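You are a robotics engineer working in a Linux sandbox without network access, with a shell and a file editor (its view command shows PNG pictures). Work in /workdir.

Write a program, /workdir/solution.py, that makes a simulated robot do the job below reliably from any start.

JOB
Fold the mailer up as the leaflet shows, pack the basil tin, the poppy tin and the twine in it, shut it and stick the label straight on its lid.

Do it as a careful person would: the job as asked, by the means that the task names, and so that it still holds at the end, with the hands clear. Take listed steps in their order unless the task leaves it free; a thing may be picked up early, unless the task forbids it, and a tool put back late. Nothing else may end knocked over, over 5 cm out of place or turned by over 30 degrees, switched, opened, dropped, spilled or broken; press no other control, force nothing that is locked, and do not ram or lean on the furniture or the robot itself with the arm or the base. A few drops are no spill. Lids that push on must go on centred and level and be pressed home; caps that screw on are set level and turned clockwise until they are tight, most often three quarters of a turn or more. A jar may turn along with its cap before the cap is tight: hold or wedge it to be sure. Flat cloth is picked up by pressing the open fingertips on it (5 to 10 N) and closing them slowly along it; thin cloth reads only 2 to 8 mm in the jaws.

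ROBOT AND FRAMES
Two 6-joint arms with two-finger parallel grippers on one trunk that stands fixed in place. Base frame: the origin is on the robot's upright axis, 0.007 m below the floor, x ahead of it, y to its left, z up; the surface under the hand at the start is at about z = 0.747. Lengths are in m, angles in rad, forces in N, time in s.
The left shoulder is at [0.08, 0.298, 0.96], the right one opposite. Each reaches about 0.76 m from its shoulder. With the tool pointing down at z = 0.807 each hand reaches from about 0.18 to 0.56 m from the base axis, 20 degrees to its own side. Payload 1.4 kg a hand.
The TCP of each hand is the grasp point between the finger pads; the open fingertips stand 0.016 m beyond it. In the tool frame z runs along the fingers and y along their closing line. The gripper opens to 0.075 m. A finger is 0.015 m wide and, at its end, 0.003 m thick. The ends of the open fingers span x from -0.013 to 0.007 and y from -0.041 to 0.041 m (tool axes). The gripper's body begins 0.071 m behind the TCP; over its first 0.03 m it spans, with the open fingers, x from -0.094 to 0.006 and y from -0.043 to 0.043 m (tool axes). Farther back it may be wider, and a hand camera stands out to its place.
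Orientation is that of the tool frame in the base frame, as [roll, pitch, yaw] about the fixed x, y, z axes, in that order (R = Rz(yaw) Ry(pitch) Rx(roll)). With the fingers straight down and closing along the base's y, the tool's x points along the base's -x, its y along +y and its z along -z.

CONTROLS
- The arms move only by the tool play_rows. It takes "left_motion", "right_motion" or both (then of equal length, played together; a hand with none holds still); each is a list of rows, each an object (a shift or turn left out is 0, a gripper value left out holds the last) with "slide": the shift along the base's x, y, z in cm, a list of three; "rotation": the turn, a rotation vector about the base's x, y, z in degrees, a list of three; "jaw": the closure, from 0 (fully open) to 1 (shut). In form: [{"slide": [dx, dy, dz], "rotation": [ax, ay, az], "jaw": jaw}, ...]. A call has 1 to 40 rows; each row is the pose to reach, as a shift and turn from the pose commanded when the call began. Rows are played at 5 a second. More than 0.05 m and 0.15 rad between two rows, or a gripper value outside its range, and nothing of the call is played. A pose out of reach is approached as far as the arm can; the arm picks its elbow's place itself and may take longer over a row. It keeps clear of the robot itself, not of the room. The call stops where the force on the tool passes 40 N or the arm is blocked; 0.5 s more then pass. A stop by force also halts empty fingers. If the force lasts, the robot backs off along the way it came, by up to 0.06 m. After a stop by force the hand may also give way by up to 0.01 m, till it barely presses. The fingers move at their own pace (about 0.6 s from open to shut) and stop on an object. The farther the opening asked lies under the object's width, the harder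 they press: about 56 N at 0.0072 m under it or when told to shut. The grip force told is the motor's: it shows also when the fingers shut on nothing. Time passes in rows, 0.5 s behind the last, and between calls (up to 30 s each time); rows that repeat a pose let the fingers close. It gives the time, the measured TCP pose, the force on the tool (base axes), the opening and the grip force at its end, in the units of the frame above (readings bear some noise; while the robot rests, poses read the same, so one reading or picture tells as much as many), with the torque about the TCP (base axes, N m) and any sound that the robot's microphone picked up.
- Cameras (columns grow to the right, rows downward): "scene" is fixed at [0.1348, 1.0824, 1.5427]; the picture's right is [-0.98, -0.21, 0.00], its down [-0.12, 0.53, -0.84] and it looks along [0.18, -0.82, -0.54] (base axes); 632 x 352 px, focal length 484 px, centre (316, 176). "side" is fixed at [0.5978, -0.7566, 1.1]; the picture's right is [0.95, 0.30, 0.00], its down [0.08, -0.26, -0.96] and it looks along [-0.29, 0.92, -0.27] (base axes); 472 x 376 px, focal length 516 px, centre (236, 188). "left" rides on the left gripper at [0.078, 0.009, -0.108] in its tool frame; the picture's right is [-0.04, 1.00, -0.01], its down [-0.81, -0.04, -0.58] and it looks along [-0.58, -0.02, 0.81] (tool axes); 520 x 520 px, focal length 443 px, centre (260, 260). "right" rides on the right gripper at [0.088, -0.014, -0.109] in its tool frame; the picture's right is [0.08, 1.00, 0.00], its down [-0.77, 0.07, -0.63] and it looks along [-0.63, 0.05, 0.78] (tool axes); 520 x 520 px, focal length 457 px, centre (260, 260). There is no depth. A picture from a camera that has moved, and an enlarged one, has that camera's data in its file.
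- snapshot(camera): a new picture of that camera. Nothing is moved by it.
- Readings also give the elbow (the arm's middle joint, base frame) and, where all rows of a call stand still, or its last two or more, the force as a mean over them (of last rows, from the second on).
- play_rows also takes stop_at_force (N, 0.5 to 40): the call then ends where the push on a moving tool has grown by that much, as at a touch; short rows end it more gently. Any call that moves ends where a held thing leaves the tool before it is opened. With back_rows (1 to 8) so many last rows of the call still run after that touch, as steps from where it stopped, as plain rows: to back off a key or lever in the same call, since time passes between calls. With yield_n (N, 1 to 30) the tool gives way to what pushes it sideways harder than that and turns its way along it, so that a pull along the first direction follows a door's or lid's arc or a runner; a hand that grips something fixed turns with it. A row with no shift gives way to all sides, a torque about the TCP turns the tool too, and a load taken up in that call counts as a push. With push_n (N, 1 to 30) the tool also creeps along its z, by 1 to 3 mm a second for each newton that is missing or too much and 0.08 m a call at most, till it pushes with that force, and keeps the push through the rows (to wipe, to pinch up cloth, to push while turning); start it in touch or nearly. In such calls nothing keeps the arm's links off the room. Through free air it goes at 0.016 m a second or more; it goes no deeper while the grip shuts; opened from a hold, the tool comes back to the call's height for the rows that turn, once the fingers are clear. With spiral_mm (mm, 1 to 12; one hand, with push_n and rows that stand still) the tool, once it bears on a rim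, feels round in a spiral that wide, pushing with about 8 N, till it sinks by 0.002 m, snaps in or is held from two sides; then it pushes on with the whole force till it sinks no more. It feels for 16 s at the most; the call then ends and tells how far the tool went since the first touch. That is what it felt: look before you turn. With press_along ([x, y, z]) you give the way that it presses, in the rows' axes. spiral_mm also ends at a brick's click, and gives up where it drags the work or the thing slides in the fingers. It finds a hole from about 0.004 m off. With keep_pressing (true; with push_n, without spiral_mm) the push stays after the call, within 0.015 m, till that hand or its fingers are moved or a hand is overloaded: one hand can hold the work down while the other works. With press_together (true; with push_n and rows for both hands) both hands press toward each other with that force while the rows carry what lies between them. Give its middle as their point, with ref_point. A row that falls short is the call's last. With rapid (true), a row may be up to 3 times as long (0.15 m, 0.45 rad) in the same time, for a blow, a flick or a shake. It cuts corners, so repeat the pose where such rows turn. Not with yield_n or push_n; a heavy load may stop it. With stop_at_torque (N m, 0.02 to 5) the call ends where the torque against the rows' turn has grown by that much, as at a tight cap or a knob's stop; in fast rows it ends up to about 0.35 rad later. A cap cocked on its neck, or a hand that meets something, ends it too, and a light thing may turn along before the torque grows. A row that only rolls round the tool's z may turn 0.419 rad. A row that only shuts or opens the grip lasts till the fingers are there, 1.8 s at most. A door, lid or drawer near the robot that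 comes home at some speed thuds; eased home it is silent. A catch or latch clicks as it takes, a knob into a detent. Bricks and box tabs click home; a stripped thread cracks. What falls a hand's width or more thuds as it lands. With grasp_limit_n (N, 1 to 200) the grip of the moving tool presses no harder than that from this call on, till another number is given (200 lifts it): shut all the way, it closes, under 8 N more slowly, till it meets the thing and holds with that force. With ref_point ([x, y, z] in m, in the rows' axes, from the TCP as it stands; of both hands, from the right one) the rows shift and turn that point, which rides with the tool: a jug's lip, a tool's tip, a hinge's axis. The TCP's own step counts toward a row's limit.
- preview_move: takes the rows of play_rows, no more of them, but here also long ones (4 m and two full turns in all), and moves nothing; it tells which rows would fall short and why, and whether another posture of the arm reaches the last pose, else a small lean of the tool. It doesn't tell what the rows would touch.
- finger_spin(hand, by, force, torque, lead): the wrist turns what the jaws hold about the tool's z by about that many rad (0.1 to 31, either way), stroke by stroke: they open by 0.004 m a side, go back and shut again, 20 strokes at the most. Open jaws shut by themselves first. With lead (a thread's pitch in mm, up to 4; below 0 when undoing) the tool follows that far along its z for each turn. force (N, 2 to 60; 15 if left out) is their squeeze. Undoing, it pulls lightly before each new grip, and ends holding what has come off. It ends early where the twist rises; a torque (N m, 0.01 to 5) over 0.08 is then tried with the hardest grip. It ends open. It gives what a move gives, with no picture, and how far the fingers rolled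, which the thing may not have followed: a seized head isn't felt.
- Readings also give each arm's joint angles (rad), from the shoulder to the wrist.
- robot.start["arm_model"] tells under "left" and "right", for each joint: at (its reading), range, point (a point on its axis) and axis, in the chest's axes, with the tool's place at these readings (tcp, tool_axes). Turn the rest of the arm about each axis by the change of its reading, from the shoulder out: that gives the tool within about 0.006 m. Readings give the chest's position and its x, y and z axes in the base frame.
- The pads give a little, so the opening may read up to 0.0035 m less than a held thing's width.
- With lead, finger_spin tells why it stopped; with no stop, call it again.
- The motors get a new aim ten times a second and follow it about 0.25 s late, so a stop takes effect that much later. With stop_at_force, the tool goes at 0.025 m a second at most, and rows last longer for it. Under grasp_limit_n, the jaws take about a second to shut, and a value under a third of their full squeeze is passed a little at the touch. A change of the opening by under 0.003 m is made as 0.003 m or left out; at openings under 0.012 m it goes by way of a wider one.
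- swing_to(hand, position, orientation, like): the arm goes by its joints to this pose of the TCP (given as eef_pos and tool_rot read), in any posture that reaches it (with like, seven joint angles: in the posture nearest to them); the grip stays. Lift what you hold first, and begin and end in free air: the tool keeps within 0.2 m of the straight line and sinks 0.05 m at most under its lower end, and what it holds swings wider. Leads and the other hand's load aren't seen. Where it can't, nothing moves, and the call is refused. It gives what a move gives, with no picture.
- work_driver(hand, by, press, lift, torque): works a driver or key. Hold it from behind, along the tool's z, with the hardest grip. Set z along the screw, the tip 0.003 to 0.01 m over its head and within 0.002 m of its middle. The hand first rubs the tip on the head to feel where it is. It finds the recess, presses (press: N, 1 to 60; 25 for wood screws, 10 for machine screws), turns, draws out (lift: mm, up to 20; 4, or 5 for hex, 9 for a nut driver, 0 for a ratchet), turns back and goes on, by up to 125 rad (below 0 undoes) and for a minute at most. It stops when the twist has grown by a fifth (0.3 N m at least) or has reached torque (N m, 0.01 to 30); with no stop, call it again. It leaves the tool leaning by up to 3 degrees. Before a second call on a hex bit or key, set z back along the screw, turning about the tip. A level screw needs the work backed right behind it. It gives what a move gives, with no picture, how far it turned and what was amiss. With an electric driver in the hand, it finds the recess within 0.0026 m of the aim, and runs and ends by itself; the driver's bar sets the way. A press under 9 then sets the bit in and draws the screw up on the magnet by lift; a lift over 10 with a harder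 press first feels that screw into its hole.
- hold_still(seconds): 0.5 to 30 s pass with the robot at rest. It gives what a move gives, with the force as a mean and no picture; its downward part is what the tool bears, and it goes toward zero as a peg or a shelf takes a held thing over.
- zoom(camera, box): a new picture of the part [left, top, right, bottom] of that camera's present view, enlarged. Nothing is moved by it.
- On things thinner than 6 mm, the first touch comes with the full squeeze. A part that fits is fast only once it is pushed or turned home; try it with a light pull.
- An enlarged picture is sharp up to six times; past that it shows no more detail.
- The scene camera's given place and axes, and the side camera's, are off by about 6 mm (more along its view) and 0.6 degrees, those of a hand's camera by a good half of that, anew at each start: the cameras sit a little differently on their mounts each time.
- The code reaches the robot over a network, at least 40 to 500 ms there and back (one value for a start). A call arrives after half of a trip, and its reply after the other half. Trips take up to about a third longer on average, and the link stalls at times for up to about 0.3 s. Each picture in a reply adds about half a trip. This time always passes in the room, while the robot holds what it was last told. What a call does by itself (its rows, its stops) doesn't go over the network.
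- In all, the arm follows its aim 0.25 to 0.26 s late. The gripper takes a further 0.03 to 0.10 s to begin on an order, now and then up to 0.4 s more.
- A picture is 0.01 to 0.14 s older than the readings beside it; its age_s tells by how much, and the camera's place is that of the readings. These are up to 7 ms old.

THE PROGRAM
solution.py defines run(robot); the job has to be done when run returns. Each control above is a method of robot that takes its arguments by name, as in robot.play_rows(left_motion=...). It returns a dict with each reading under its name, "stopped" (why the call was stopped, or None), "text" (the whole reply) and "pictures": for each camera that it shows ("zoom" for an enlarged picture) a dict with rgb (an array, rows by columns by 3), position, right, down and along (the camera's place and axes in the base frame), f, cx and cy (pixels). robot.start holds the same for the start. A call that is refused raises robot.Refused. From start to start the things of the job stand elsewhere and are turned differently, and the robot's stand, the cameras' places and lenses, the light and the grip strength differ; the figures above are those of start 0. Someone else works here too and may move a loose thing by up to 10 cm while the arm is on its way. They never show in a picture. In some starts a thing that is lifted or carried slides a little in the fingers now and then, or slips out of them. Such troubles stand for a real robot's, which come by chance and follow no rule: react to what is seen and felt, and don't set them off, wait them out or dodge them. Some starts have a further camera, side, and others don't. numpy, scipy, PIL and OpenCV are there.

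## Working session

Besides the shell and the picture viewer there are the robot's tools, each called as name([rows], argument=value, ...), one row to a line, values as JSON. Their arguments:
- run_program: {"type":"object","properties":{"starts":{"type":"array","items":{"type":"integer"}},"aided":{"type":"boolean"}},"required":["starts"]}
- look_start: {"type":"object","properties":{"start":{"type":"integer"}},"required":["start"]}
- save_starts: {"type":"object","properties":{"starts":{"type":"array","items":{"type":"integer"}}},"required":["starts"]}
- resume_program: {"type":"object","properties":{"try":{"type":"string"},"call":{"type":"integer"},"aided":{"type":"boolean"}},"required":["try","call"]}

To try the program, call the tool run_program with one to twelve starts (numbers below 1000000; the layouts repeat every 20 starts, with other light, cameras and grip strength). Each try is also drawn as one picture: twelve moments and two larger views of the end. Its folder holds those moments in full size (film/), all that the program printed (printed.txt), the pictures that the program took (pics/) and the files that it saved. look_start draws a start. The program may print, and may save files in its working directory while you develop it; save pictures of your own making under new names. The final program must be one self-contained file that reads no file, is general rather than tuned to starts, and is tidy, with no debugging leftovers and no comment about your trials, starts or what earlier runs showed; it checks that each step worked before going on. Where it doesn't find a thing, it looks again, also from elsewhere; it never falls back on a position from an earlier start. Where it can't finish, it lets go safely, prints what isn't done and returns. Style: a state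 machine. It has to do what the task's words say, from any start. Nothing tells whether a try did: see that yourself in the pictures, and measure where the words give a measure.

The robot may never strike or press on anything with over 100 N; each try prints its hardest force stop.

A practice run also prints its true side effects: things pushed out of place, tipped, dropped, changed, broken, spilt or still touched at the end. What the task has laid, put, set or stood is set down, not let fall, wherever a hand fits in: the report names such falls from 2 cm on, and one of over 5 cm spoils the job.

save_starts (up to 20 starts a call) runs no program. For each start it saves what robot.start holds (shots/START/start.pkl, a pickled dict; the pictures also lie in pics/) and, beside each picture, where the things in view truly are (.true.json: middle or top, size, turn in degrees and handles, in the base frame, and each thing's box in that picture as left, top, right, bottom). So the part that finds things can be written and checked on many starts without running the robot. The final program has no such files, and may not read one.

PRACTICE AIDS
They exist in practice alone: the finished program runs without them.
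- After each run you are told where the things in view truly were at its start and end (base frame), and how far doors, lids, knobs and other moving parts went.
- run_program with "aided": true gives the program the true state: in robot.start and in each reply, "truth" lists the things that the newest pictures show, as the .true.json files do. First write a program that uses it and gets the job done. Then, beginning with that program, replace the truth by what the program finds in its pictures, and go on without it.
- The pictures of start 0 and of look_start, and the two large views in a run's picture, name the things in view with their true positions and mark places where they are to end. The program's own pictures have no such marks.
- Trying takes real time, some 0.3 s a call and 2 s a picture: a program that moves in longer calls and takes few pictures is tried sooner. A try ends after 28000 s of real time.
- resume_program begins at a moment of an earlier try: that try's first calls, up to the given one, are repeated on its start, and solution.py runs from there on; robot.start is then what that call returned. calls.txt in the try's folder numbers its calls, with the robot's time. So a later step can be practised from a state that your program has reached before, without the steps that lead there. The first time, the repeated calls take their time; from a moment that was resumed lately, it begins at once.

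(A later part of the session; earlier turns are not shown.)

```bash
cd /workdir; cat src/g_fold.py | head -260
```

```text
# ----------------------------------------------------------------- folding

# Torque (N mm) at which each kind of crease yields.
CREASE = {"front": 215, "back": 215, "lid": 195, "flap": 185, "ear": 22, "outer": 110, "top": 105, "inner": 105, "wing": 95}
SIDEWAYS = lean(0, 35, Y)
HANDHOLDS = ("left inner", vec(0, 188, 0)), ("left outer", vec(0, 140, 0)), ("lid", vec(160, 60, 0))
SIDE_TOP = vec(-18, 100, 55)
EAR_IN = 68
LATCHED = {"front ear": 89.5, "back ear": 89.5, "outer": 89.5, "top": 81.5, "inner": 97.7}
ROCKING_DRIFT = pose((6, -3, 0), rot(Z, 3))
WING_FORK = {"left": lean(0, 62, -Y), "right": lean(0, 55, Y)}


def sprung(degrees):
    """The angle to which a crease springs back."""
    return 0.58 * max(0, degrees - 12)


def at_angle(value, degrees):
    return value(degrees) if callable(value) else value


def ramp(angles, values):
    return lambda degrees: np.interp(degrees, angles, values)


def turning(*keys):
    """Attitude that goes through keys of (fold angle, lean ahead, lean inward, camera bearing)."""
    angles, *columns = zip(*keys)

    def attitude(degrees):
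        ahead, inward, side = (np.interp(degrees, angles, column) for column in columns)
        return lean(ahead, inward, bearing(side))

    return attitude


class Folding(Seeing):
    def seen_from(self, arm):
        """The folds as they are for this arm's site, in which its own side is the left one."""
        swap = {"left": arm.side, "right": self.other(arm).side}
        return {name: self.folds[" ".join(swap.get(word, word) for word in name.split())] for name in PANELS}

    def spot(self, arm, panel, point, **folds):
        return apply(panel_poses({**self.seen_from(arm), **folds})[panel], point)

    def work(self, arm, path, speed=30, **options):
        """Moves one hand while the other, if it holds the mailer down, pushes back as hard."""
        holder, paths, push = self.other(arm), {arm: path}, arm.push
        if holder.push[2] < -5:
            paths[holder] = []
            for waypoint in path:
                push = next((part for part in waypoint if np.ndim(part) == 1), push)
                paths[holder].append(vec(*(-0.7 * push[:2]), holder.push[2]))
        self.move(paths, speed, **options)

    def press(self, arm, force):
        """Pushes with this force, or with as much of it as keeps the reading clear of the robot's force stop."""
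        self.move({arm: [0.6 * force]})
        self.move({arm: [np.clip(0.6 + (33 - np.linalg.norm(arm.force)) / np.linalg.norm(force), 0.6, 1) * force]})

    def hold(self, arm, gap, press, *options):
        """Presses the mailer down, by the first pair of point and attitude that there is room for."""
        site, room = self.site(arm), self.gauge(arm, "card")
        point, attitude = max(options, key=lambda option: min(12, self.ease(arm, [site(*option, gap)], room)))
        self.travel(arm, site(self.spot(arm, "floor", point) + 20 * Z, attitude, gap))
        self.move({arm: [site(point + 3 * Z, attitude, gap)]}, 50)
        self.press(arm, -press * Z)
        self.folds["floor"] = self.measured["floor"] = 0
        out = ''
        for _ in range(2 if gap else 0):
            out += ' %s' % np.degrees(rot_log((arm.tip @ inv(arm.goal))[:3, :3]))
            self.move({arm: [arm.tip]})
        self.trace('hold' + out + ' force %s' % arm.force, gap)

    def release(self, arm, lift=25):
        if arm.push.any():
            self.move({arm: [0 * Z, arm.goal @ pose(lift * Z / arm.goal[2, 2])]}, 100)

    def sweep(self, arm, crease, point, angles, attitude, gap=0, finger=None, along=0, panel=None, most=5, offset=0 * Z,
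              overlap=0):
        """Carries a fingertip round a crease, pushing as hard as the crease needs, and harder where it falls short."""
        site, folds, name = self.site(arm, offset), self.seen_from(arm), crease.replace("left", arm.side)
        _, pivot, axis, _ = PANELS[crease]
        rest, extra = sprung(folds[crease]) if arm.push.any() else folds[crease], 0.0
        out = ''
        for first, last in zip(angles, angles[1:]):
            path, self.planned = [], []
            for degrees in np.linspace(first, last, 2 + int(abs(last - first) / 12))[1:]:
                poses = panel_poses({**folds, crease: degrees})
                tip = apply(poses[panel or crease], at_angle(point, degrees))
                turn = poses[crease][:3, :3] @ axis
                way = np.cross(turn, tip - apply(poses[crease], pivot))
                load = np.interp(degrees, (rest, max(rest, 0) / 0.58 + 12), (0, 1))
                if crease in ("front", "back"):
                    load *= np.interp(degrees, (131, 140), (1, 1.5))
                push = CREASE[crease.split()[-1]] * load / np.linalg.norm(way) + extra * min(1, 3 * load) * (last > first)
                force = push * unit(way) + at_angle(along, degrees) * np.cross(turn, unit(way)) * (last > first)
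                if overlap:
                    tip = tip - unit(way) * bulge(at_angle(attitude, degrees), unit(way), overlap)
                path.append(site(tip, at_angle(attitude, degrees), at_angle(gap, degrees), finger) + site.force(*force))
                self.planned.append({**self.folds, name: max(rest, degrees)})
            self.work(arm, path)
            self.folds[name], rest = max(rest, last), max(rest, sprung(last))
            way = site.force(*unit(way))[0]
            short = arm.short() @ way
            extra = np.clip(extra + short / (way @ arm.give() @ way), -1, most)
            out += ' %d:%.1f/%.0f' % (last, push, short)
            self.glance('%s %d' % (name, last))
        self.trace(name + out)

    def drag(self, goal):
        """Slides the mailer over the table under the open fingertips of both hands."""
        places, gap = {}, 30 if self.fixed else 60
        for arm in self.right, self.left:
            room, still, options = self.gauge(arm, "card"), self.gauge(arm, "card", "arm"), []
            flat = [point for panel, point in HANDHOLDS if abs(self.spot(arm, panel, point, floor=0)[2]) < 15]
            for point, attitude in product([SIDE_TOP] if self.fixed else flat or [60 * Y],
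                                           (SIDEWAYS, lean(0, 8, Y), lean(18, 8, Y), lean(5, 20, -X))):
                start, end = (Site(mailer, arm)(point, attitude, gap) for mailer in (self.mailer, goal))
                options.append((min(15, self.ease(arm, [start], room), self.ease(arm, [end], still)), point, attitude))
            _, point, attitude = max(options, key=lambda option: option[0])
            places[arm] = Site(np.eye(4), arm)(point + 2 * Z, attitude)[0]
            self.travel(arm, self.site(arm)(self.spot(arm, "floor", point) + 20 * Z, attitude, gap))
        self.move({arm: [self.mailer @ place, -3.5 * Z] for arm, place in places.items()}, 40)
        pulls = {arm: 4 * unit(((goal - self.mailer) @ place)[:3, 3] + 1e-6) for arm, place in places.items()}
        self.planned = None
        self.mailer = goal
        self.move({arm: [(pose(pulls[arm]) @ goal @ place, pulls[arm] - 3.5 * Z), (goal @ place, -3.5 * Z)]
                   for arm, place in places.items()}, 40)
        self.trace('dragged %s' % [arm.short().round() for arm in self.arms])
        self.move({arm: [0 * Z, goal @ pose(25 * Z) @ place] for arm, place in places.items()}, 100)

    def bring(self, station):
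        for _ in range(4):
            if self.lies_at(station, 12):
                return
            self.drag(station)
            self.survey()

    def pry(self, arm, crease, edge, attitude, gap, push, angles):
        """Lifts a flat panel off the table by pushing the outer finger against its cut edge."""
        out = np.cross(Z, PANELS[crease][2])
        site = self.site(arm)
        self.travel(arm, site(edge + 6 * out + 20 * Z, attitude(0), gap, out))
        self.move({arm: [site(edge + 5 * out, attitude(0), gap, out), -2 * Z]}, 30)
        offset = -arm.short() * Z
        site = self.site(arm, offset)
        self.work(arm, [site(edge, attitude(0), gap, out) + site.force(*(-push * out - 2 * Z)), site.force(*(-push * out))])
        across = site.force(*out)[0]
        self.trace('pry z %.1f edge %.1f' % (offset[2], across @ arm.short()))
        self.sweep(arm, crease, edge, angles, attitude, gap, out, push, None, 1, offset - across * (across @ arm.short()))
        self.work(arm, [(0 * Z,), self.site(arm)(edge + 9 * out + 28 * Z, attitude(0), gap, out)], 60)

    def lift_back(self, attempt):
        """Starts the back wall's fold: a finger slides under the lid by way of its left wing."""
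        def fork(degrees):
            return lean(0, 66, rot(Y, -np.clip(degrees - 5, 0, 85)) @ -X)

        arm, holder, lower, gap = self.left, self.right, X - Z, ramp((0, 60), (70, 30))
        if self.folds["left wing"] < 9:
            self.hold(holder, OPEN, 22, ((130, 50, 0), lean(0, 30, Y)), ((105, 50, 0), lean(5, 28, Y)),
                      ((125, 72, 0), lean(10, 12, Y)), ((90, 50, 0), lean(8, 25, Y)))
            self.pry(arm, "left wing", vec(168, 139.3, 0), lambda a: lean(14, 12 - 0.5 * a, -X), 30,
                     (6, 7.5, 5)[attempt % 3], (0, 15, 28, 42))
            self.folds["left wing"] = 15
            self.release(holder)
            return
        self.hold(holder, 40, 20, ((-5, 25, 0), lean(0, 30, Y)))
        site = self.site(arm)
        self.travel(arm, site((155, 160, 30), fork(0), 70, lower))
        self.move({arm: [site((155, 160, 12), fork(0), 70, lower), site((155, 150, 0), fork(0), 70, lower), -1.5 * Z]}, 30)
        self.work(arm, [site((155, 72, 0), fork(0), 70, lower) + site.force(0, -3, -1.5)], 40)
        self.trace('under %s' % arm.short().round())
        self.sweep(arm, "back", (155, 72, -11), (8, 25, 50, 82, 35), fork, gap, lower, most=2)
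        self.work(arm, [site(swung("back", 35, (155, 165, -11)), fork(35), gap(35), lower) + (0 * Z,)], 100)
        self.release(holder)

    def raise_front(self, attempt):
        """Pushing the lifted lid down rocks the front up, so that a fingertip gets under its edge."""
        def point(degrees):
            slant, depth = np.radians(min(90, degrees + 23)), np.interp(degrees, (32, 67), (17, 12))
            return -108.7 + depth * np.sin(slant), 32, -3 - depth * np.cos(slant)

        arm, holder, rest, attitude = self.right, self.left, self.folds["front"], lean(32, 8, Y)
        floor, aslant = vec(18, 45, 0), lean(10, 38, -X)
        self.bring(self.stations["front"])
        if rest >= 32:
            self.hold(holder, 0, 6, (floor, aslant))
        else:
            rock = [self.site(holder)(swung("back", self.folds["back"] + turn, (170, 40, 5)), lean(25, 25, -X))
                    for turn in (10, 0, -9, -18)]
            self.travel(holder, rock[0])
        site, first = self.site(arm), max(32, rest - 5)
        start = swung("front", first, point(first))
        self.travel(arm, site(start + vec(-20, 0, 20), lean(27, 8, Y)))
        self.move({arm: [site(start - 20 * X, lean(27, 8, Y))]})
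        if rest < 32:
            self.move({holder: rock})
            self.mailer = self.mailer @ ROCKING_DRIFT
            site = self.site(arm)
        self.move({arm: [site(start, attitude)]}, 40)
        self.settle(arm, tolerance=2)
        self.glance('under')
        if rest < 32:
            self.travel(holder, self.site(holder)(floor + 60 * Z, aslant))
            self.move({holder: [self.site(holder)(floor + 3 * Z, aslant)]})
        self.move({holder: [vec(-2, 0, -13)], arm: [site.force(*rot(Y, first) @ (4, 0, 3 * (rest < 25)))]}, 40)
        self.press(holder, vec(-3, 0, -23))
        self.trace('holder %s %s' % (holder.force, holder.short().round()))
        self.folds["front"] = max(20, rest / 0.58 + 12)
        angles = [first] + [a for a in (50, 75, 100, 125, 140, 151, 158, 160, 161 + attempt) if a > first + 10] + [70]
        self.sweep(arm, "front", point, angles, attitude, along=ramp((30, 65, 130, 160), (4.5, 1.5, 1.5, 0)), most=10)
        self.work(arm, [site((-85, 32, 70), attitude) + (0 * Z,)], 100)
        self.folds.update({"front": 88, "left front ear": -35, "right front ear": -35})
        self.release(holder)

    def raise_back(self, attempt):
        self.bring(self.stations["back"])
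        arm, holder, hook, rest = self.left, self.right, lean(0, 62, -X), self.folds["back"]
        self.hold(holder, OPEN, 25, ((0, 188, 0), lean(0, 40, Y)))
        site = self.site(arm)
        self.travel(arm, site(swung("back", rest - 6, (168, 170, -10)), hook))
        self.move({arm: [site(swung("back", rest - 6, (168, 72, -10)), hook)]}, 100)
        angles = [rest - 4] + [a for a in (60, 90, 115, 132, 142, 143) if a > rest + 10] + [75]
        self.sweep(arm, "back", (168, 72, -8), angles, hook, along=ramp((30, 60, 130, 160), (0, 1, 1, 0)), most=2.5)
        self.work(arm, [site(swung("back", 72, (168, 170, -8)), hook) + (0 * Z,)], 80)
        self.release(holder)

    def fold_ears(self, arm):
        self.bring(self.stations[arm.side + " ears"])
        holder, site, folds = self.other(arm), self.site(arm), self.seen_from(arm)
        self.hold(holder, 24, 16, ((-2, 48, 0), lean(0, 32, Y)))
        for ear, start, above, point, attitude in (
                ("left back ear", (80, 138, -30), (0, 50, 35), (76, 136, -1.5),
                 turning((-15, 35, 42, 10), (45, 42, 45, 25), (90, 35, 32, 70), (155, 30, 22, 80))),
                ("left front ear", (-80, 140, -20), (10, 35, 35), (-76, 139, -1.5),
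                 turning((-15, 0, 40, 115), (60, 0, 42, 100), (155, 5, 32, 85)))):
            if folds[ear] < EAR_IN:
                first, start = folds[ear] - 10, self.spot(arm, ear, start)
                self.travel(arm, site(start + above, attitude(first - 5)))
                self.move({arm: [site(start, attitude(first - 5))]}, 100)
                angles = [first] + [a for a in (60, 110, 150, 151) if a > first + 25] + [70]
                self.sweep(arm, ear, point, angles, attitude, overlap=20, most=2)
                self.work(arm, [site((np.sign(point[0]) * 20, 170, 60), attitude(80)) + (0 * Z,)], 120)
        self.release(holder)

    def lid_grip(self, arm, degrees, lift=0, following=1.0):
        turn = rot(Y, following * (90 - degrees))
        return self.site(arm)(swung("back", degrees, (203 + lift, 48, 0)), [turn @ way for way in lean(0, 32, Y)])

    def take_lid(self, arm):
        """Takes the lid by its top and stands it upright, so as to hold the mailer by it."""
        rest = self.folds["back"] + 0.6 * self.folds["lid"]
        self.travel(arm, (self.lid_grip(arm, rest, 80, 0)[0], 64))
        self.move({arm: [self.lid_grip(arm, rest, 0, 0.4)[0]]}, 100)
        self.settle(arm, tolerance=2.5, tries=1)
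        self.move({arm: [24.0, self.lid_grip(arm, rest / 2 + 45, 0, 0.6), 0.0, 0.0, self.lid_grip(arm, 90), -4 * Z]}, grasp_limit_n=40)
        self.folds.update(back=90, lid=0)
        self.trace('lid gap %.1f' % arm.gap)
```

```bash
cd /workdir; sed -n 261,480p src/g_fold.py
```

```text
        if arm.gap < 1.2:
            raise Trouble("the fingers missed the lid")

    def slide(self, arm, station):
        """Takes the mailer to a station by its lid, and looks where it has got to."""
        for _ in range(3):
            if not self.lies_at(station, 10):
                self.travel(self.other(arm), self.rest(self.other(arm)))
                self.move({arm: [0 * Z, station @ inv(self.mailer) @ arm.goal, -4 * Z]}, 50)
                self.mailer = station
            self.survey()
            if self.lies_at(station, 12):
                return

    def lies_at(self, station, reach):
        distance, angle = apart(self.mailer, station)
        return distance < reach and np.degrees(angle) < reach / 3

    def leave_lid(self, arm):
        self.move({arm: [self.lid_grip(arm, 86), 0 * Z, 50.0, self.lid_grip(arm, 86, 90) + (50.0,)]}, 120)
        self.folds["back"] = 85

    def stand_side(self, arm):
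        """Gets a finger under a flat side while the other hand lifts the mailer, and folds the side up and over."""
        site, holder = self.site(arm), self.other(arm)
        attitude = turning((10, 20, 48, 0), (60, 30, 42, 0), (90, 34, 30, 0))
        leaning, upright = (78, 91) if self.folds[holder.side + " outer"] < 45 else (87, 88)
        self.travel(arm, site((0, 250, 30), attitude(0)))
        self.move({arm: [site((0, 240, 4), attitude(0)), site((0, 192, 4), attitude(0))],
                   holder: [self.lid_grip(holder, 88, 72) + (0 * Z,), 0.0]}, 60)
        self.glance('lifted')
        self.move({arm: [site((0, 192, 22), attitude(0)) + site.force(0, 0, 1), 0.0, 0.0],
                   holder: [self.lid_grip(holder, 88), -6 * Z, self.lid_grip(holder, leaning)]}, 50)
        self.folds["back"] = leaning
        self.sweep(arm, "left outer", (0, 192, -1.5), (14, 40, 65, 92), attitude, ramp((35, 85), (0, 48)), -Y, 0, "left inner", 2)
        self.folds[arm.side + " outer"] = 90
        for angles in (0, 60), (60, 90):
            self.sweep(arm, "left top", lambda a: (-2, 196 + a / 22, -1.5), angles, turning((0, 34, 30, 0), (80, 34, 6, 0)), 48,
                       -Y, panel="left inner", most=2)
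            self.move({holder: [self.lid_grip(holder, upright)]}, 40)

    def catch_side(self, arm):
        """Stands a side that has sprung open upright again, with the outer finger."""
        site, holder, rest = self.site(arm), self.other(arm), self.folds[arm.side + " outer"]
        attitude, point = turning((50, 30, 48, 0), (90, 34, 32, 0)), vec(0, 146, -1.5)
        start = swung("left outer", max(5, rest - 14), point)
        self.move({holder: [self.lid_grip(holder, 89) + (-6 * Z,)]}, 40)
        self.travel(arm, site(start + vec(0, 35, 35), attitude(0), OPEN, Y))
        self.move({arm: [site(start, attitude(0), OPEN, Y)]})
        self.sweep(arm, "left outer", point, (max(8, rest - 10), 80, 92), attitude, ramp((60, 92), (OPEN, 55)), Y, most=2)
        self.work(arm, [site((0, 105, 45), lean(34, 16, -X), 46, Y) + site.force(0, -1, -1)])
        self.folds.update({arm.side + " outer": 90, arm.side + " top": 90, arm.side + " inner": 25})

    def tuck_side(self, arm):
        """Swings the inner wall down, pinches it to the outer one and draws it down so that its tabs catch."""
        site, attitude = self.site(arm), turning((0, 34, 6, 0), (40, 34, 0, 0))
        self.folds["back"] = 89
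        self.sweep(arm, "left inner", lambda a: (-2, 200 + a / 25, -1.5), (0, 35, 70), attitude,
                   lambda a: 12 + 36 * np.cos(np.radians(a)), -Y, -1, most=2)
        self.pinch_side(arm, 8.5)

    def pinch_side(self, arm, gap):
        """Pinches the inner wall to the outer one, which brings its tabs over their slots, and draws it down."""
        site, attitude = self.site(arm), lean(34, 0, -X)
        self.folds.update({arm.side + " outer": 90, arm.side + " top": 80, arm.side + " inner": 99})
        self.move({arm: [site((0, 100, 15), attitude, gap) + (-2 * Z,), gap, gap]}, 30, grasp_limit_n=200)
        self.glance('pinched %.1f %s' % (arm.gap, arm.short().round()))
        self.move({arm: [(arm.tip, -6 * Z), -12 * Z, gap, gap]}, 30)
        self.trace('drawn %.1f %s' % (arm.gap, arm.short().round()))
        self.work(arm, [(-5 * Z,), (30.0,), (0 * Z,), site((-20, 100, 85), attitude, 30)], 80)

    def curl(self, side):
        return self.folds[side + " top"] + self.folds[side + " inner"]

    def closed(self, side):
        return self.folds[side + " outer"] > 80 and self.curl(side) > 125

    def clicked(self):
        return self.heard.count("click") >= 2

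    def latch_side(self, arm):
        """Presses on the top of a side, pinching it anew between times, until both its tabs are heard to click."""
        upright = lean(10, 15, Y)
        for gap, y, press in (None, 96, 20), (7, 96, 24), (9, 93, 26), (5, 99, 28):
            if self.clicked():
                break
            if gap:
                self.travel(arm, self.site(arm)((-10, 98, 80), lean(34, 0, -X), 32))
                self.move({arm: [self.site(arm)((0, 98, 16), lean(34, 0, -X), 32)]})
                self.settle(arm)
                self.pinch_side(arm, gap)
            self.survey()
            if not self.closed(arm.side):
                return
            site = self.site(arm)
            self.travel(arm, site((0, y, 70), upright, 40))
            self.settle(arm)
            self.move({arm: [site((0, y, 60), upright, 40)]})
            self.press(arm, -press * Z)
            self.move({arm: [0 * Z, site((0, y, 72), upright, 40)]})
        if self.clicked():
            latched = {"front": 88.3, **{f"{arm.side} {part}": degrees for part, degrees in LATCHED.items()}}
            for known in self.folds, self.measured, self.fixed:
                known.update(latched)

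    def close_side(self, arm):
        holder = self.other(arm)
        self.take_lid(holder)
        self.slide(holder, self.stations[arm.side + " side"])
        if self.folds[arm.side + " outer"] < 75:
            self.heard = ""
        if not self.closed(arm.side) and not self.clicked():
            (self.stand_side if self.curl(arm.side) < 40 else self.catch_side)(arm)
            self.tuck_side(arm)
        self.latch_side(arm)
        if "right inner" in self.fixed:
            self.slide(holder, self.stations["box"])
        self.leave_lid(holder)

    def fold_wing(self, arm):
        site, attitude, rest = self.site(arm), WING_FORK[arm.side], self.folds[arm.side + " wing"]
        start = self.spot(arm, "left wing", (164, 127, -16))
        self.travel(arm, site(start + vec(0, 45, 20), attitude))
        self.move({arm: [site(start, attitude)]}, 100)
        self.sweep(arm, "left wing", (164, 126, -3), [rest - 10] + [a for a in (45, 90) if a > rest + 15] + [135], attitude,
                   lambda a: max(0, 38 * np.sin(np.radians(a)) + a / 11), -X, most=2)
        self.work(arm, [site((50, 62, 110), attitude, 11) + (0 * Z,), (11.0,)])
        self.folds[arm.side + " wing"] = 165
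        self.trace('pinched %.1f' % arm.gap)

    def leave_wing(self, arm):
        site, attitude = self.site(arm), WING_FORK[arm.side]
        self.folds[arm.side + " wing"] = 92
        self.move({arm: [site((40, 72, 110), attitude, 44) + (0 * Z,), site((38, 105, 112), attitude, 50)]}, 40)
        self.move({arm: [site((30, 170, 140), attitude, 50)]}, 120)

    def fold_flap(self, arm):
        site = self.site(arm)

        def attitude(degrees):
            return [rot(Y, np.interp(degrees, (0, 100), (-5, 22))) @ way for way in lean(0, 40, Y)]

        start = self.spot(arm, "flap", (252, 25, -16))
        self.move({arm: [site(start + 35 * Z, attitude(0)), site(start, attitude(0))]}, 100)
        self.sweep(arm, "flap", (251, 25, -3), (-15, 18, 32, 48, 65, 85, 105), attitude, ramp((0, 60, 105), (0, 45, 52)), -X,
                   along=ramp((40, 90), (-1, 1)), most=4, offset=site.force(-7, 0, 0)[0])

    def straddle(self, arm, lid, flap, wider=0, y=-15):
        """Waypoint with one fingertip on the flap and the other on the lid."""
        turn = rot(Y, 22 - lid)
        front = self.spot(arm, "flap", (248, y, -3), lid=lid, flap=flap)
        gap = (self.spot(arm, "lid", (213, y, -3), lid=lid) - front) @ rot(Y, -lid) @ X / np.cos(np.radians(22))
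        attitude = [rot(Y, np.interp(lid, (0, 63, 70, 78), (22, -41, -43, -8))) @ way for way in lean(0, 40, Y)]
        return self.site(arm)(front + gap * turn @ X, attitude, gap + wider, X)

    def shut_lid(self, attempt):
        """Pinches the flap toward the lid and lowers both, while the other hand stands behind the mailer as a stop."""
        if not self.lies_at(self.stations["box"], 27):
            self.bring(self.stations["box"])
        arm, stop, first, rest = self.right, self.left, max(0, self.folds["lid"]), min(80, self.folds["flap"])

        def step(lid, flap=118):
            along = np.interp(lid, (20, 62), (5, 4.2 + attempt / 2)) * np.interp(flap, (rest, 112), (0, 1))
            across = (CREASE["lid"] * np.interp(lid, (first, first / 0.58 + 12), (0, 1)) - 22 * along) / 80
            return self.straddle(arm, lid, flap) + self.site(arm).force(*rot(Y, -lid) @ (-across, 0, -along))

        behind = [self.site(stop)(point, lean(0, 57, -X)) for point in ((85, 60, 40), (72, 34, 8), (62, 32, 1))]
        self.travel(stop, behind[0])
        self.move({stop: behind[1:]})
        self.settle(stop, tolerance=2, tries=1)
        self.move({stop: [-6 * Z]})
        tip, gap = self.straddle(arm, first, rest - 8, 22)
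        above, astride = (pose(self.site(arm).force(*rot(Y, -first) @ (11, 0, up))[0]) @ tip for up in (32, 0))
        self.travel(arm, (above, gap))
        self.move({arm: [astride]})
        self.settle(arm, tolerance=2.5, tries=1)
        self.work(arm, [step(first, flap) for flap in (rest + 5, 90, 102)] + [step(first + 3, 110), step(first + 6, 116)])
        for lid in [a for a in (25, 45) if a > first + 15] + [62, 70]:
            if arm.short()[2] < -22:
                raise Trouble("the lid does not go down")
            self.work(arm, [step(lid - 5), step(lid)])
            self.glance('lid %d %s' % (lid, arm.short().round()))
        for lid, press, wider in (73, 3.5, 0), (78, 4.5, 0), (86, 6, 20), (90, 12, 20):
            self.work(arm, [self.straddle(arm, lid, 118, wider) + (-press * Z,)] * 2, 50)
            self.glance('lid %d %s' % (lid, arm.short().round()))
        self.folds.update(lid=91, flap=89)
        self.release(arm, 40)
        self.move({stop: [0 * Z, behind[1], behind[0]]})

    def bend_right_wing(self, attempt):
        self.take_lid(self.left)
        self.slide(self.left, self.stations["box"])
        self.fold_wing(self.right)
        self.leave_wing(self.right)
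        self.leave_lid(self.left)

    def bend_flap(self, attempt):
        left, right = self.arms
        self.take_lid(right)
        self.slide(right, self.stations["box"])
        self.fold_wing(left)
        self.move({left: [self.site(left)((51, 62, 110), WING_FORK["left"], 0), 0.0, 0.0, -6 * Z]}, grasp_limit_n=40)
        self.folds["left wing"] = 172
        self.move({right: [0 * Z, 30.0, self.lid_grip(right, 89, 85) + (30.0,)]}, 100)
        self.trace('wing gap %.1f' % left.gap)
        if not 3.5 < left.gap < 12:
            raise Trouble("the fingers missed the left wing")
        self.fold_flap(right)
        tip, gap = self.straddle(right, 0, 50, 10, 25)
        self.move({right: [self.straddle(right, 0, 85, 4, 25) + (-1 * Z,), (tip, gap, 0 * Z), pose(35 * Z) @ tip]})
        self.folds["flap"] = 62
        self.leave_wing(left)
```

```bash
cd /workdir; cat src/h_pack.py src/i_main.py
```

```text
# ---------------------------------------------------- packing and labelling

# Where each thing goes in the mailer, and how far the fingers lean there to pass between the front wall and the lid.
BERTHS = {"basil tin": (vec(11, -46, 0), 43), "poppy tin": (vec(11, 46, 0), 43), "twine": (vec(-19, 0, 0), 27)}
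LABEL_PLACE = pose((0, -17, 54.8))


class Packing(Folding):
    def grip(self, foot, tilt, heading, lift=0.0):
        """Fingertip pose for a drum that stands on this point."""
        turn = rot(Z, heading)
        return pose(foot + turn @ (tilt / 7, 0, 5 + tilt / 18 + lift), turn @ pointing(*lean(tilt, 0, -X)))

    def best_grip(self, name, foot, tilts):
        """The easiest grip of a thing at this point: its ease, tilt and heading."""
        arm, room, options = self.left, self.gauge(self.left, name), []
        for tilt, heading in product(tilts, range(-135, 136, 15)):
            waypoints = [(self.grip(foot, tilt, heading, lift), OPEN) for lift in (0, 40)]
            ease = min(15, self.ease(arm, waypoints, room))
            if ease > -20:
                points, radii = arm.balls(arm.joints_for(waypoints[0][0]), OPEN)
                ahead = (points[:, 0] + radii - 0.3 * (points[:, 2] - self.table)).max()
                ease = min(ease, max(600, foot[0] + 45) - ahead)
            options.append((ease - abs(heading) / 30, ease, tilt, heading))
        return max(options, key=lambda option: option[0])[1:]

    def foot(self, name):
        return vec(*self.goods[name].top[:2], self.table)

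    def find_again(self, name):
        """Looks at a thing from near by, and further afield if it has gone."""
        for turned in 0, 45, -45:
            if name not in self.goods:
                self.find_goods([name])
            picture = self.view(self.left, self.goods[name].top, 230, turned)
            del self.goods[name]
            self.goods.update(self.goods_in(picture))
            if name in self.goods:
                return
        raise Trouble(f"the {name} is not to be seen")

    def reach_for(self, name, tilt, heading):
        """Brings the open fingers over a thing, and gives its foot as it shows from there."""
        arm, foot = self.left, self.foot(name)
        self.travel(arm, (self.grip(foot, tilt, heading, 40), OPEN))
        seen, across = self.goods_in(self.look(arm)).get(name), rot(Z, heading) @ Y
        if seen and np.hypot(*(seen.top - foot)[:2]) < 22:
            return foot + across * (across @ (seen.top - foot))
        self.find_again(name)
        if np.linalg.norm(self.foot(name) - foot) > 10:
            raise Trouble(f"the {name} has moved")
        self.travel(arm, (self.grip(self.foot(name), tilt, heading, 40), OPEN))
        return self.foot(name)

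    def pick_up(self, name, tilt, heading):
        arm, foot, radius = self.left, self.reach_for(name, tilt, heading), self.goods[name].radius
        self.move({arm: [self.grip(foot, tilt, heading, 18)]})
        self.settle(arm, tolerance=2)
        self.move({arm: [self.grip(foot, tilt, heading)]}, 40)
        if arm.short()[2] > -9:
            self.settle(arm, tolerance=2, tries=2)
        if np.linalg.norm(arm.short()) < 8:
            self.move({arm: [0.0] * 4}, grasp_limit_n=20)
        self.trace(f'{name} tilt {tilt} heading {heading} gap {arm.gap:.1f} of {2 * radius:.1f} short {arm.short().round()}')
        self.glance('gripped')
        if not -9 < arm.gap - 2 * radius < 5:
            self.move({arm: [OPEN, OPEN, self.grip(foot, tilt, heading, 40)]})
            raise Trouble(f"the fingers missed the {name}")
        del self.goods[name]
        around = [foot + rot(Z, degrees) @ (radius - 10, 0, 10) for degrees in range(0, 360, 60)]
        arm.carrying, arm.taken_at = [(*point, 10) for point in apply(inv(arm.goal), around)], arm.goal
        self.move({arm: [self.grip(foot, tilt, heading, 35)]})

    def set_down(self, name, foot, tilt, heading, height):
        arm = self.left
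        self.travel(arm, (self.grip(foot, tilt, heading, height), 0.0), 120)
        self.settle(arm, tolerance=2)
        width, arm.carrying = arm.gap, []
        if width < 25:
            raise Trouble(f"the {name} slipped out of the fingers")
        self.move({arm: [self.grip(foot, tilt, heading, 8)]}, 50)
        self.settle(arm, tolerance=2, tries=1)
        self.move({arm: [self.grip(foot, tilt, heading), -1.5 * Z]}, 30)
        self.trace(f'{name} down, short {arm.short().round()}')
        self.glance('down')
        self.goods[name] = Good(foot + 20 * Z, width / 2 + 1)
        self.move({arm: [0 * Z] + [width + 7] * 3}, grasp_limit_n=200)
        self.move({arm: [self.grip(foot, tilt, heading, height)]})

    def park(self, name, zones):
        """Moves a thing to a free place outside the zones, where it is easy to take again."""
        self.find_again(name)
        ease, tilt, heading = self.best_grip(name, self.foot(name), (20, 35, 45, 5, -18))
        others = [good for other, good in self.goods.items() if other != name]
        places = [vec(x, y, self.table) for x, y in product(range(350, 561, 35), range(250, 581, 30))]
        places.sort(key=lambda place: place[1] + 0.3 * abs(place[0] - 470))
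        for spare, place in product((35, 25), places):
            if zone_distance(zones, place) < spare or any(good.distance(place[None]) < 1.8 * spare for good in others):
                continue
            there, later = (self.best_grip(name, place, [t]) for t in (tilt, BERTHS[name][1]))
            if min(ease, there[0], later[0]) > 0:
                self.pick_up(name, tilt, heading)
                return self.set_down(name, place, *there[1:], 35)
        raise Trouble(f"the {name} can't be moved aside")

    def packed(self, name):
        return name in self.goods and np.all(np.abs(apply(inv(self.mailer), self.goods[name].top)) < (45, 85, 50))

    def pack(self, name):
        berth, tilt = BERTHS[name]
        self.travel(self.right, self.rest(self.right))
        self.find_again(name)
        ease, _, heading = self.best_grip(name, self.foot(name), [tilt])
        if ease < 2:
            return self.park(name, [apply(self.mailer, LEFT_ROOM)])
        self.pick_up(name, tilt, heading)
        self.set_down(name, apply(self.mailer, berth + CARD / 2 * Z), tilt, yaw_of(self.mailer), 70)
        self.goods.update(self.goods_in(self.view(self.left, self.goods[name].top, 230)))

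    def take_label(self):
        """Peels the label off the feeder by its near end. Gives the fingertips' pose in the label's frame."""
        arm, target = self.right, self.mailer @ LABEL_PLACE
        self.travel(self.left, self.site(self.left)((10, 190, 150), lean(0, 30, Y), OPEN))
        self.find_feeder()
        room, label, options = self.gauge(arm, "feeder", "arm"), self.feeder, []
        places = (label, -70, 30), (label, -31, 1), (label, -15, 70), (target, -15, 75), (target, -60, 25), (target, -27, 22)
        for camera, swivel in product((-Y, Y), range(-30, 36, 5)):
            R = rot(Y, 32) @ rot(Z, swivel) @ pointing(X, camera)
            ease = self.ease(arm, [(frame @ pose((x, 0, z), R), 24) for frame, x, z in places], room)
            options.append((min(12, ease) - abs(swivel) / 10, R, swivel, camera))
        _, R, swivel, camera = max(options, key=lambda option: option[0])

        def at(x, z):
            return self.feeder @ pose((x, 0, z), R)

        self.travel(arm, (at(-70, 40), OPEN))
        nearer = self.label_in(self.look(arm), label)
        if nearer is None:
            self.find_feeder()
            self.travel(arm, (at(-70, 40), OPEN))
        else:
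            self.feeder = nearer
        self.move({arm: [(at(-70, 15), 40.0), (at(-52, 1), 24.0)]})
        self.settle(arm)
        self.move({arm: [at(-31, 1)]}, 40)
        self.settle(arm)
        self.move({arm: [12.0, (at(-31, 3), 6.0), (at(-31, 5), 0.0), 0.0, 0.0]}, grasp_limit_n=40)
        self.trace(f'label swivel {swivel} {camera[1]} gap {arm.gap:.1f}')
        self.move({arm: [at(x, z) for x, z in ((-30, 8), (-27, 20), (-20, 35), (-15, 55), (-15, 80))]}, 20)
        hanging = inv(pose(R=R)) @ pose(R=rot(Y, 38)) @ pose(31 * X)
        arm.carrying, arm.taken_at = [(*apply(hanging, (x, y, 0)), 12) for x, y in product((-11, 31), (-18, 18))], at(-31, 8)
        return pose(R=R), hanging

    def label_near(self, picture, expected):
        fits = (fit_label(picture, self.arms, expected @ hinge(-31 * X, Z, askew), vec(8, 10, 3, 0.04, 0.08, 0.2))
                for askew in (0, 15, -15))
        label = next((fit for fit in fits if fit is not None), None)
        self.held(picture, label, expected=expected)
        return label

    def held_label(self, hanging):
        """The label as it hangs from the fingers, seen from above together with the lid; or None."""
        for turned in 0, 45, -45:
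            expected = self.right.tip @ hanging
            picture = self.view(self.left, apply(expected, 20 * X), 240, turned)
            label = self.label_near(picture, expected)
            if label is not None:
                self.measure([picture])
                return label

    def stick_label(self, attempt):
        arm, helper = self.right, self.left
        (grip, hanging), aim = self.take_label(), self.mailer @ LABEL_PLACE

        def at(x, z):
            return aim @ pose((x, 0, z)) @ grip

        self.travel(arm, (at(-15, 75), 0.0), 120)
        for _ in range(3):
            self.settle(arm)
            label = self.held_label(hanging)
            if label is None:
                raise Trouble("the label is not in the fingers")
            edge = pose(apply(label, 42.5 * X), rot(Z, np.degrees(np.arctan2(-label[0, 1], label[1, 1]))))
            wanted = self.mailer @ LABEL_PLACE @ pose(42.5 * X)
            edge[2, 3] = wanted[2, 3]
            aim = wanted @ inv(edge) @ pose(-arm.short() * (1, 1, 0)) @ aim
            self.trace('label off %s %.1f' % ((inv(wanted) @ edge)[:2, 3], yaw_of(inv(wanted) @ edge)))
            self.move({arm: [at(-15, 72)]})
            if np.all(apart(edge, wanted) < vec(6, 0.05)):
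                break
        site = Site(self.mailer @ LABEL_PLACE, helper)
        self.travel(helper, site((15, 110, 90), SIDEWAYS, 30))
        for x, z in (-18, 55), (-19, 41), (-26, 26), (-31, 10):
            self.move({arm: [at(x, z)]}, 25)
            self.settle(arm, tries=2)
        arm.carrying = []
        self.move({helper: [site((18, 70, 60), SIDEWAYS, 30), site((20, 0, 15), SIDEWAYS, 30)]}, 150)
        self.move({helper: [site((20, 0, 3), SIDEWAYS, 30), -10 * Z]}, 30)
        self.move({arm: [8.0, 8.0]})
        self.move({arm: [at(-38, 10), at(-47, 12), at(-64, 25)]}, 20)
        self.release(helper)
        self.labelled = True

    def rub_label(self, attempt):
        """Presses the label down all over, where it is seen to lie."""
        arm, upright, wanted = self.left, lean(0, 12, Y), self.mailer @ LABEL_PLACE
        self.travel(self.right, self.rest(self.right))
        label = self.label_near(self.view(arm, wanted[:3, 3], 240, 45 * attempt), wanted)
        if label is None:
            raise Trouble("the label is not on the lid")
        site = Site(pose((*label[:2, 3], wanted[2, 3]), rot(Z, yaw_of(label))), arm)
        self.travel(arm, site((0, -16, 20), upright))
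        for x, y in product((0, -30, 30), (-16, 16)):
            self.move({arm: [site((x, y, 12), upright), site((x, y, 3), upright), -10 * Z, 0 * Z, site((x, y, 12), upright)]}, 80)
        self.rubbed = True
        print("The label lies {:.0f} mm and {:.0f} degrees from its place.".format(*vec(1, 57.3) * apart(site.frame, wanted)))


# ------------------------------------------------------- the state machine

# The room that the left hand needs beside the mailer.
LEFT_ROOM = np.array([(-120, 0, 0), (-120, 255, 0), (-35, 293, 0), (35, 293, 0), (270, 243, 0), (270, 0, 0)])
# Where the mailer is to lie for each part of the work: how far ahead, at how far left of its middle; the turns that
# will do, the best one first; and the right border of the room that has to be free of the feeder.
STATIONS = {"flat": (320, 0, (5, 2, 8, 0), [(68, -268), (68, -170), (225, -155), (280, -95), (280, 0)]),
            "front": (390, 0, (3, 0, -3, -6, -9), [(68, -268), (68, -165), (110, -160), (175, -150), (235, -95), (235, 0)]),
            "back": (336, 0, (6, 4), [(45, -380), (45, -285), (72, -275), (72, -170), (225, -155), (225, 0)]),
            "right ears": (368, -130, (0, -3, -6, -9, -12), [(92, -378), (92, -245), (142, -245), (142, 0)]),
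            "left ears": (368, 130, (0, 3, -3), [(70, -268), (70, -165), (130, -160), (130, 0)]),
            "left side": (404, 100, (0, -3, -6, -9), [(70, -240), (70, -165), (110, -160), (110, 0)]),
            "right side": (398, -100, (0, -3, -6, -9, -12, -15), [(92, -378), (92, -160), (110, -160), (110, 0)]),
            "box": (385, 0, (0,), [(85, -190), (85, 0)])}


class Step(Enum):
    FIND = "finding the things"
    CLEAR = "making room beside the blank"
    SQUARE = "laying the blank square"
    LIFT = "lifting the lid off the table"
    FRONT = "raising the front wall"
    BACK = "raising the back wall"
    RIGHT_EARS = "folding the right ears in"
    LEFT_EARS = "folding the left ears in"
    LEFT_SIDE = "closing the left side"
    RIGHT_SIDE = "closing the right side"
    BASIL = "packing the basil tin"
    POPPY = "packing the poppy tin"
    TWINE = "packing the twine"
    WING = "folding the lid's right wing in"
    FLAP = "folding the lid's left wing and its flap in"
    SHUT = "shutting the lid"
    LABEL = "sticking the label on"
    RUB = "pressing the label down"
    DONE = "done"


class Job(Packing):
    def __init__(self, robot):
        super().__init__(robot)
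        self.stations, self.attempts, self.mishaps = None, Counter(), (Trouble, robot.Refused)
        self.squared = self.labelled = self.rubbed = False

    def choose_stations(self):
        """Puts each station as near to the table's middle as the feeder allows."""
        _, y, z = self.mailer[:3, 3]
        feeder = apply(self.feeder, surface([(-43, -30), (-20, -60), (100, -60), (100, 60), (-20, 60), (-43, 30)], 6))

        def nearest(ahead, left, turns, border):
            def cost(station):
                crowding = within([(-130, 0), (-130, border[0][1]), *border], apply(inv(station), feeder)).sum()
                return 12 * crowding + abs(station[1, 3] - np.clip(y, -15, 10)) + 6 * abs(yaw_of(station) - turns[0])

            return min((pose((ahead + left * np.sin(np.radians(yaw)), side, z), rot(Z, yaw))
                        for side, yaw in product(range(-15, 221, 5), turns)), key=cost)

        self.stations = {name: nearest(*needs) for name, needs in STATIONS.items()}
        # At the front wall the right wrist comes near to the trunk.
        tip, _ = Site(self.stations["front"], self.right)((-95, 32, 10), lean(32, 8, Y))
        wrist = self.right.chain.frames(self.right.joints_for(tip))[1][-3]
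        self.stations["front"][0, 3] += max(0, 185 - wrist[0])

    def find(self, attempt):
        self.find_things(attempt)
        self.choose_stations()

    def zones(self):
        """Outlines on the table that the blank and the left hand will pass over."""
        card = np.vstack([apply(mailer, BLANK_RIM[0][::10]) for mailer in (self.mailer, self.stations["flat"])])
        return [card] + [apply(station, LEFT_ROOM) for station in self.stations.values()]

    def in_the_way(self):
        names = [name for name, good in self.goods.items() if zone_distance(self.zones(), good.top) < good.radius]
        return sorted(names, key=lambda name: -self.best_grip(name, self.foot(name), (20, 45))[0])

    def square(self, attempt):
        self.bring(self.stations["flat"])
        for arm in self.arms:
            self.travel(self.other(arm), self.rest(self.other(arm)))
            self.calibrate(arm, CALIBRATION_VIEWS[1:])
        self.squared = True

    def front_up(self):
        """Whether the front wall has been folded so far over that it stands upright, which bends its ears outward."""
        ears = (self.folds["left front ear"] + self.folds["right front ear"]) / 2
        return self.folds["front"] > 80 and (ears < -24 or self.attempts[Step.FRONT] > 3)

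    def ears_in(self, side):
        return min(self.folds[side + " front ear"], self.folds[side + " back ear"]) >= EAR_IN

    def plan(self):
        """For each step: what does it, what shows that it is done, and how often it may be tried."""
        left, right, folds = self.left, self.right, self.folds
        return {
            Step.FIND: (self.find, lambda: self.stations, 3),
            Step.CLEAR: (lambda _: self.park(self.in_the_way()[0], self.zones()), lambda: self.attempts[Step.CLEAR] > 6 or not self.in_the_way(), 8),
            Step.SQUARE: (self.square, lambda: self.squared, 5),
            Step.FRONT: (self.raise_front, self.front_up, 6),
            Step.LIFT: (self.lift_back, lambda: folds["back"] > 22, 9),
            Step.BACK: (self.raise_back, lambda: folds["back"] > 65, 4),
            Step.LEFT_EARS: (lambda _: self.fold_ears(left), lambda: self.ears_in("left"), 4),
            Step.RIGHT_EARS: (lambda _: self.fold_ears(right), lambda: self.ears_in("right"), 4),
            Step.LEFT_SIDE: (lambda _: self.close_side(left), lambda: "left inner" in self.fixed, 6),
            Step.RIGHT_SIDE: (lambda _: self.close_side(right), lambda: "right inner" in self.fixed, 6),
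            **{step: (lambda _, name=name: self.pack(name), partial(self.packed, name), 5)
               for step, name in zip((Step.BASIL, Step.POPPY, Step.TWINE), GOODS)},
            Step.WING: (self.bend_right_wing, lambda: folds["right wing"] > 80, 2),
            Step.FLAP: (self.bend_flap, lambda: folds["flap"] > 35, 3),
            Step.SHUT: (self.shut_lid, lambda: folds["back"] + folds["lid"] > 174, 4),
            Step.LABEL: (self.stick_label, lambda: self.labelled, 3),
            Step.RUB: (self.rub_label, lambda: self.rubbed, 3),
        }

    def let_go(self):
        """Stops pressing, puts back what is carried, opens the fingers and draws them back."""
        for arm in self.arms:
            with suppress(*self.mishaps):
                if arm.carrying:
                    self.travel(arm, (pose(60 * Z) @ arm.taken_at, 0.0), 120)
                    self.move({arm: [arm.taken_at]}, 40)
            with suppress(*self.mishaps):
                arm.carrying = []
                self.move({arm: [0 * Z, min(OPEN, arm.gap + 16)]})
                if self.gauge(arm)(arm.q, arm.gap) < 8:
                    self.move({arm: [arm.goal @ pose(-45 * Z)]})
        for arm in self.arms + self.arms[:1]:
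            with suppress(*self.mishaps):
                self.travel(arm, self.rest(arm))

    def run(self, step=Step.FIND):
        steps, attempts = list(Step), self.attempts
        while step is not Step.DONE:
            act, done, limit = self.plan()[step]
            if done():
                step = steps[steps.index(step) + 1]
            elif attempts[step] == limit:
                print("Not done:", "; ".join(later.value for later in steps[steps.index(step):-1]))
                break
            else:
                self.checkpoint(step, attempts[step])
                try:
                    act(attempts[step])
                    if step is not Step.FIND and step is not Step.CLEAR:
                        self.survey()
                except self.mishaps as trouble:
                    print(f"Trouble in {step.value}: {trouble}")
                    self.let_go()
                    with suppress(*self.mishaps):
                        if self.stations:
                            self.survey()
                attempts[step] += 1
        self.let_go()


def run(robot):
    Job(robot).run()
```

```bash
cd /workdir; sed -n '/^WING/,$p' runs/076_start103/trace.txt | cut -c1-420; cat runs/076_start103/printed.txt; ls runs/076_start103 | head -50 | tr '\n' ' '
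```

```text
WING #0 call 613 t 1361
    unsettled [616] [ 5. -5.  4.] [-5.  1.  0.] q [-0.5  0.6  1.4  0.9  0.5  1. ] lag [-10. -35.  10. -17.  16. -11.] F [ 5. -1.  0.]
    lid gap 2.6
  fit [621] 0.95 moved 3 -1 0.3  | err -1.5 2.6 -0.3 
    right wing 45:2.8/1 90:3.0/5 135:4.2/-4
    pinched 10.9
  fit [635] 0.93 moved 3 7 -1.2 RW=89 | err -1.9 2.9 0.1 
FLAP #0 call 635 t 1406
    lid gap 2.6
  fit [643] 0.93 moved -0 2 0.2  | err -2.5 4.0 0.4 
    left wing 45:2.8/-3 90:2.0/-0 135:1.8/1
    pinched 9.7
    wing gap 6.0
    flap 18:4.9/4 32:5.3/10 48:6.6/-4 65:6.0/-7 85:4.5/-3 105:3.9/0
  [660] ['stopped in row 5 (right hand): the held thing left the tool']
  fit [671] 0.93 moved 4 -9 1.2 Fl=55 LW=104 | err -1.8 2.7 0.0 
SHUT #0 call 671 t 1486
    unsettled [678] [ 1.  2. -5.] [-1.  1.  5.] q [ 0.5  1.   0.6  1.5 -0.8 -0.9] lag [ -3.  26. -11.   6. -18.  13.] F [-7. -3. -2.]
  lid 25 [11.  1. -0.] [681] d [ 2 -3  0] 0.1  Fl=112 L=29 B=91 LBE=90 LI=99 LO=90 LW=103 LT=80 RW=90 LFE=90 F=89
  [682] ['stopped in row 1 (right hand): the held thing left the tool']
  [689] ['stopped in row 5 (right hand): the held thing left the tool']
  lid 78 [-2.  1.  3.] [693] d [ 3 -3  0] 0.9  Fl=98 L=80
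  fit [702] 0.93 moved 1 -1 0.9 L=102 Fl=85 | err -1.9 2.1 -0.1 
LABEL #0 call 702 t 1545
  label [706] [ 683. -413.  818.] 2.6 err [-2.1 -2.3  5.2] -0.5 1.00
  label [709] [ 681. -414.  816.] 2.8 err [-4.3 -3.1  3.1] -0.3 1.00
    label swivel 0 -1.0 gap 0.2
  held [726] [413. -33. 855.] 0.9 err [-1.3  3.2  5.9] -1.2 0.89
  fit [726] 0.66 moved 1 -1 -0.3  | err -1.1 0.6 -0.4 L=102/82 Fl=85/96
    label off [8.3 2.5] 0.3
  held [732] [404. -36. 851.] -2.1 err [-0.6  2.8  5.8] -1.2 0.91
  fit [732] 0.91 moved 1 -0 0.2  | err 0.2 0.2 -0.2 L=102/82 Fl=85/96
    label off [-1.7 -2.3] -2.0
    unsettled [744] [ -5.  -2. -14.] [ -4.  -2. -12.] q [ 1.1  0.6  2.2 -0.4  0.9 -0.8] lag [ -11.   55.   34.   69. -106.   26.] F [-1.  2.  9.]
  fit [754] 0.93 moved -2 5 -1.0  | err -1.9 2.1 -0.2 
RUB #0 call 754 t 1645
  held [758] [396. -36. 806.] -0.2 err [-3.   3.3  1.7] -0.3 1.00
!! The label lies 4 mm and 1 degrees from its place.
  fit [770] 0.87 moved -12 -1 -1.2  | err -1.2 3.1 -0.2 
  end [776] d [ 2 -3  0] -0.0  RT=82 RFE=90 RO=90 RI=97 RBE=90
The label lies 4 mm and 1 degrees from its place.
label at [  3.3 -21.7  65.1] -0.1
FIND CLEAR3 SQUARE LIFT2 FRONT BACK RIGHT_EARS LEFT_EARS LEFT_SIDE2 RIGHT_SIDE BASIL POPPY TWINE WING FLAP SHUT LABEL RUB
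calls.txt film film.png log.pkl pics printed.txt solution.py state_101_CLEAR.pkl state_124_SQUARE.pkl state_1_FIND.pkl state_232_LIFT.pkl state_251_LIFT.pkl state_271_FRONT.pkl state_312_BACK.pkl state_355_RIGHT_EARS.pkl state_393_LEFT_EARS.pkl state_421_LEFT_SIDE.pkl state_456_LEFT_SIDE.pkl state_483_RIGHT_SIDE.pkl state_518_BASIL.pkl state_54_CLEAR.pkl state_551_POPPY.pkl state_581_TWINE.pkl state_613_WING.pkl state_635_FLAP.pkl state_671_SHUT.pkl state_702_LABEL.pkl state_754_RUB.pkl state_77_CLEAR.pkl trace.txt 
```

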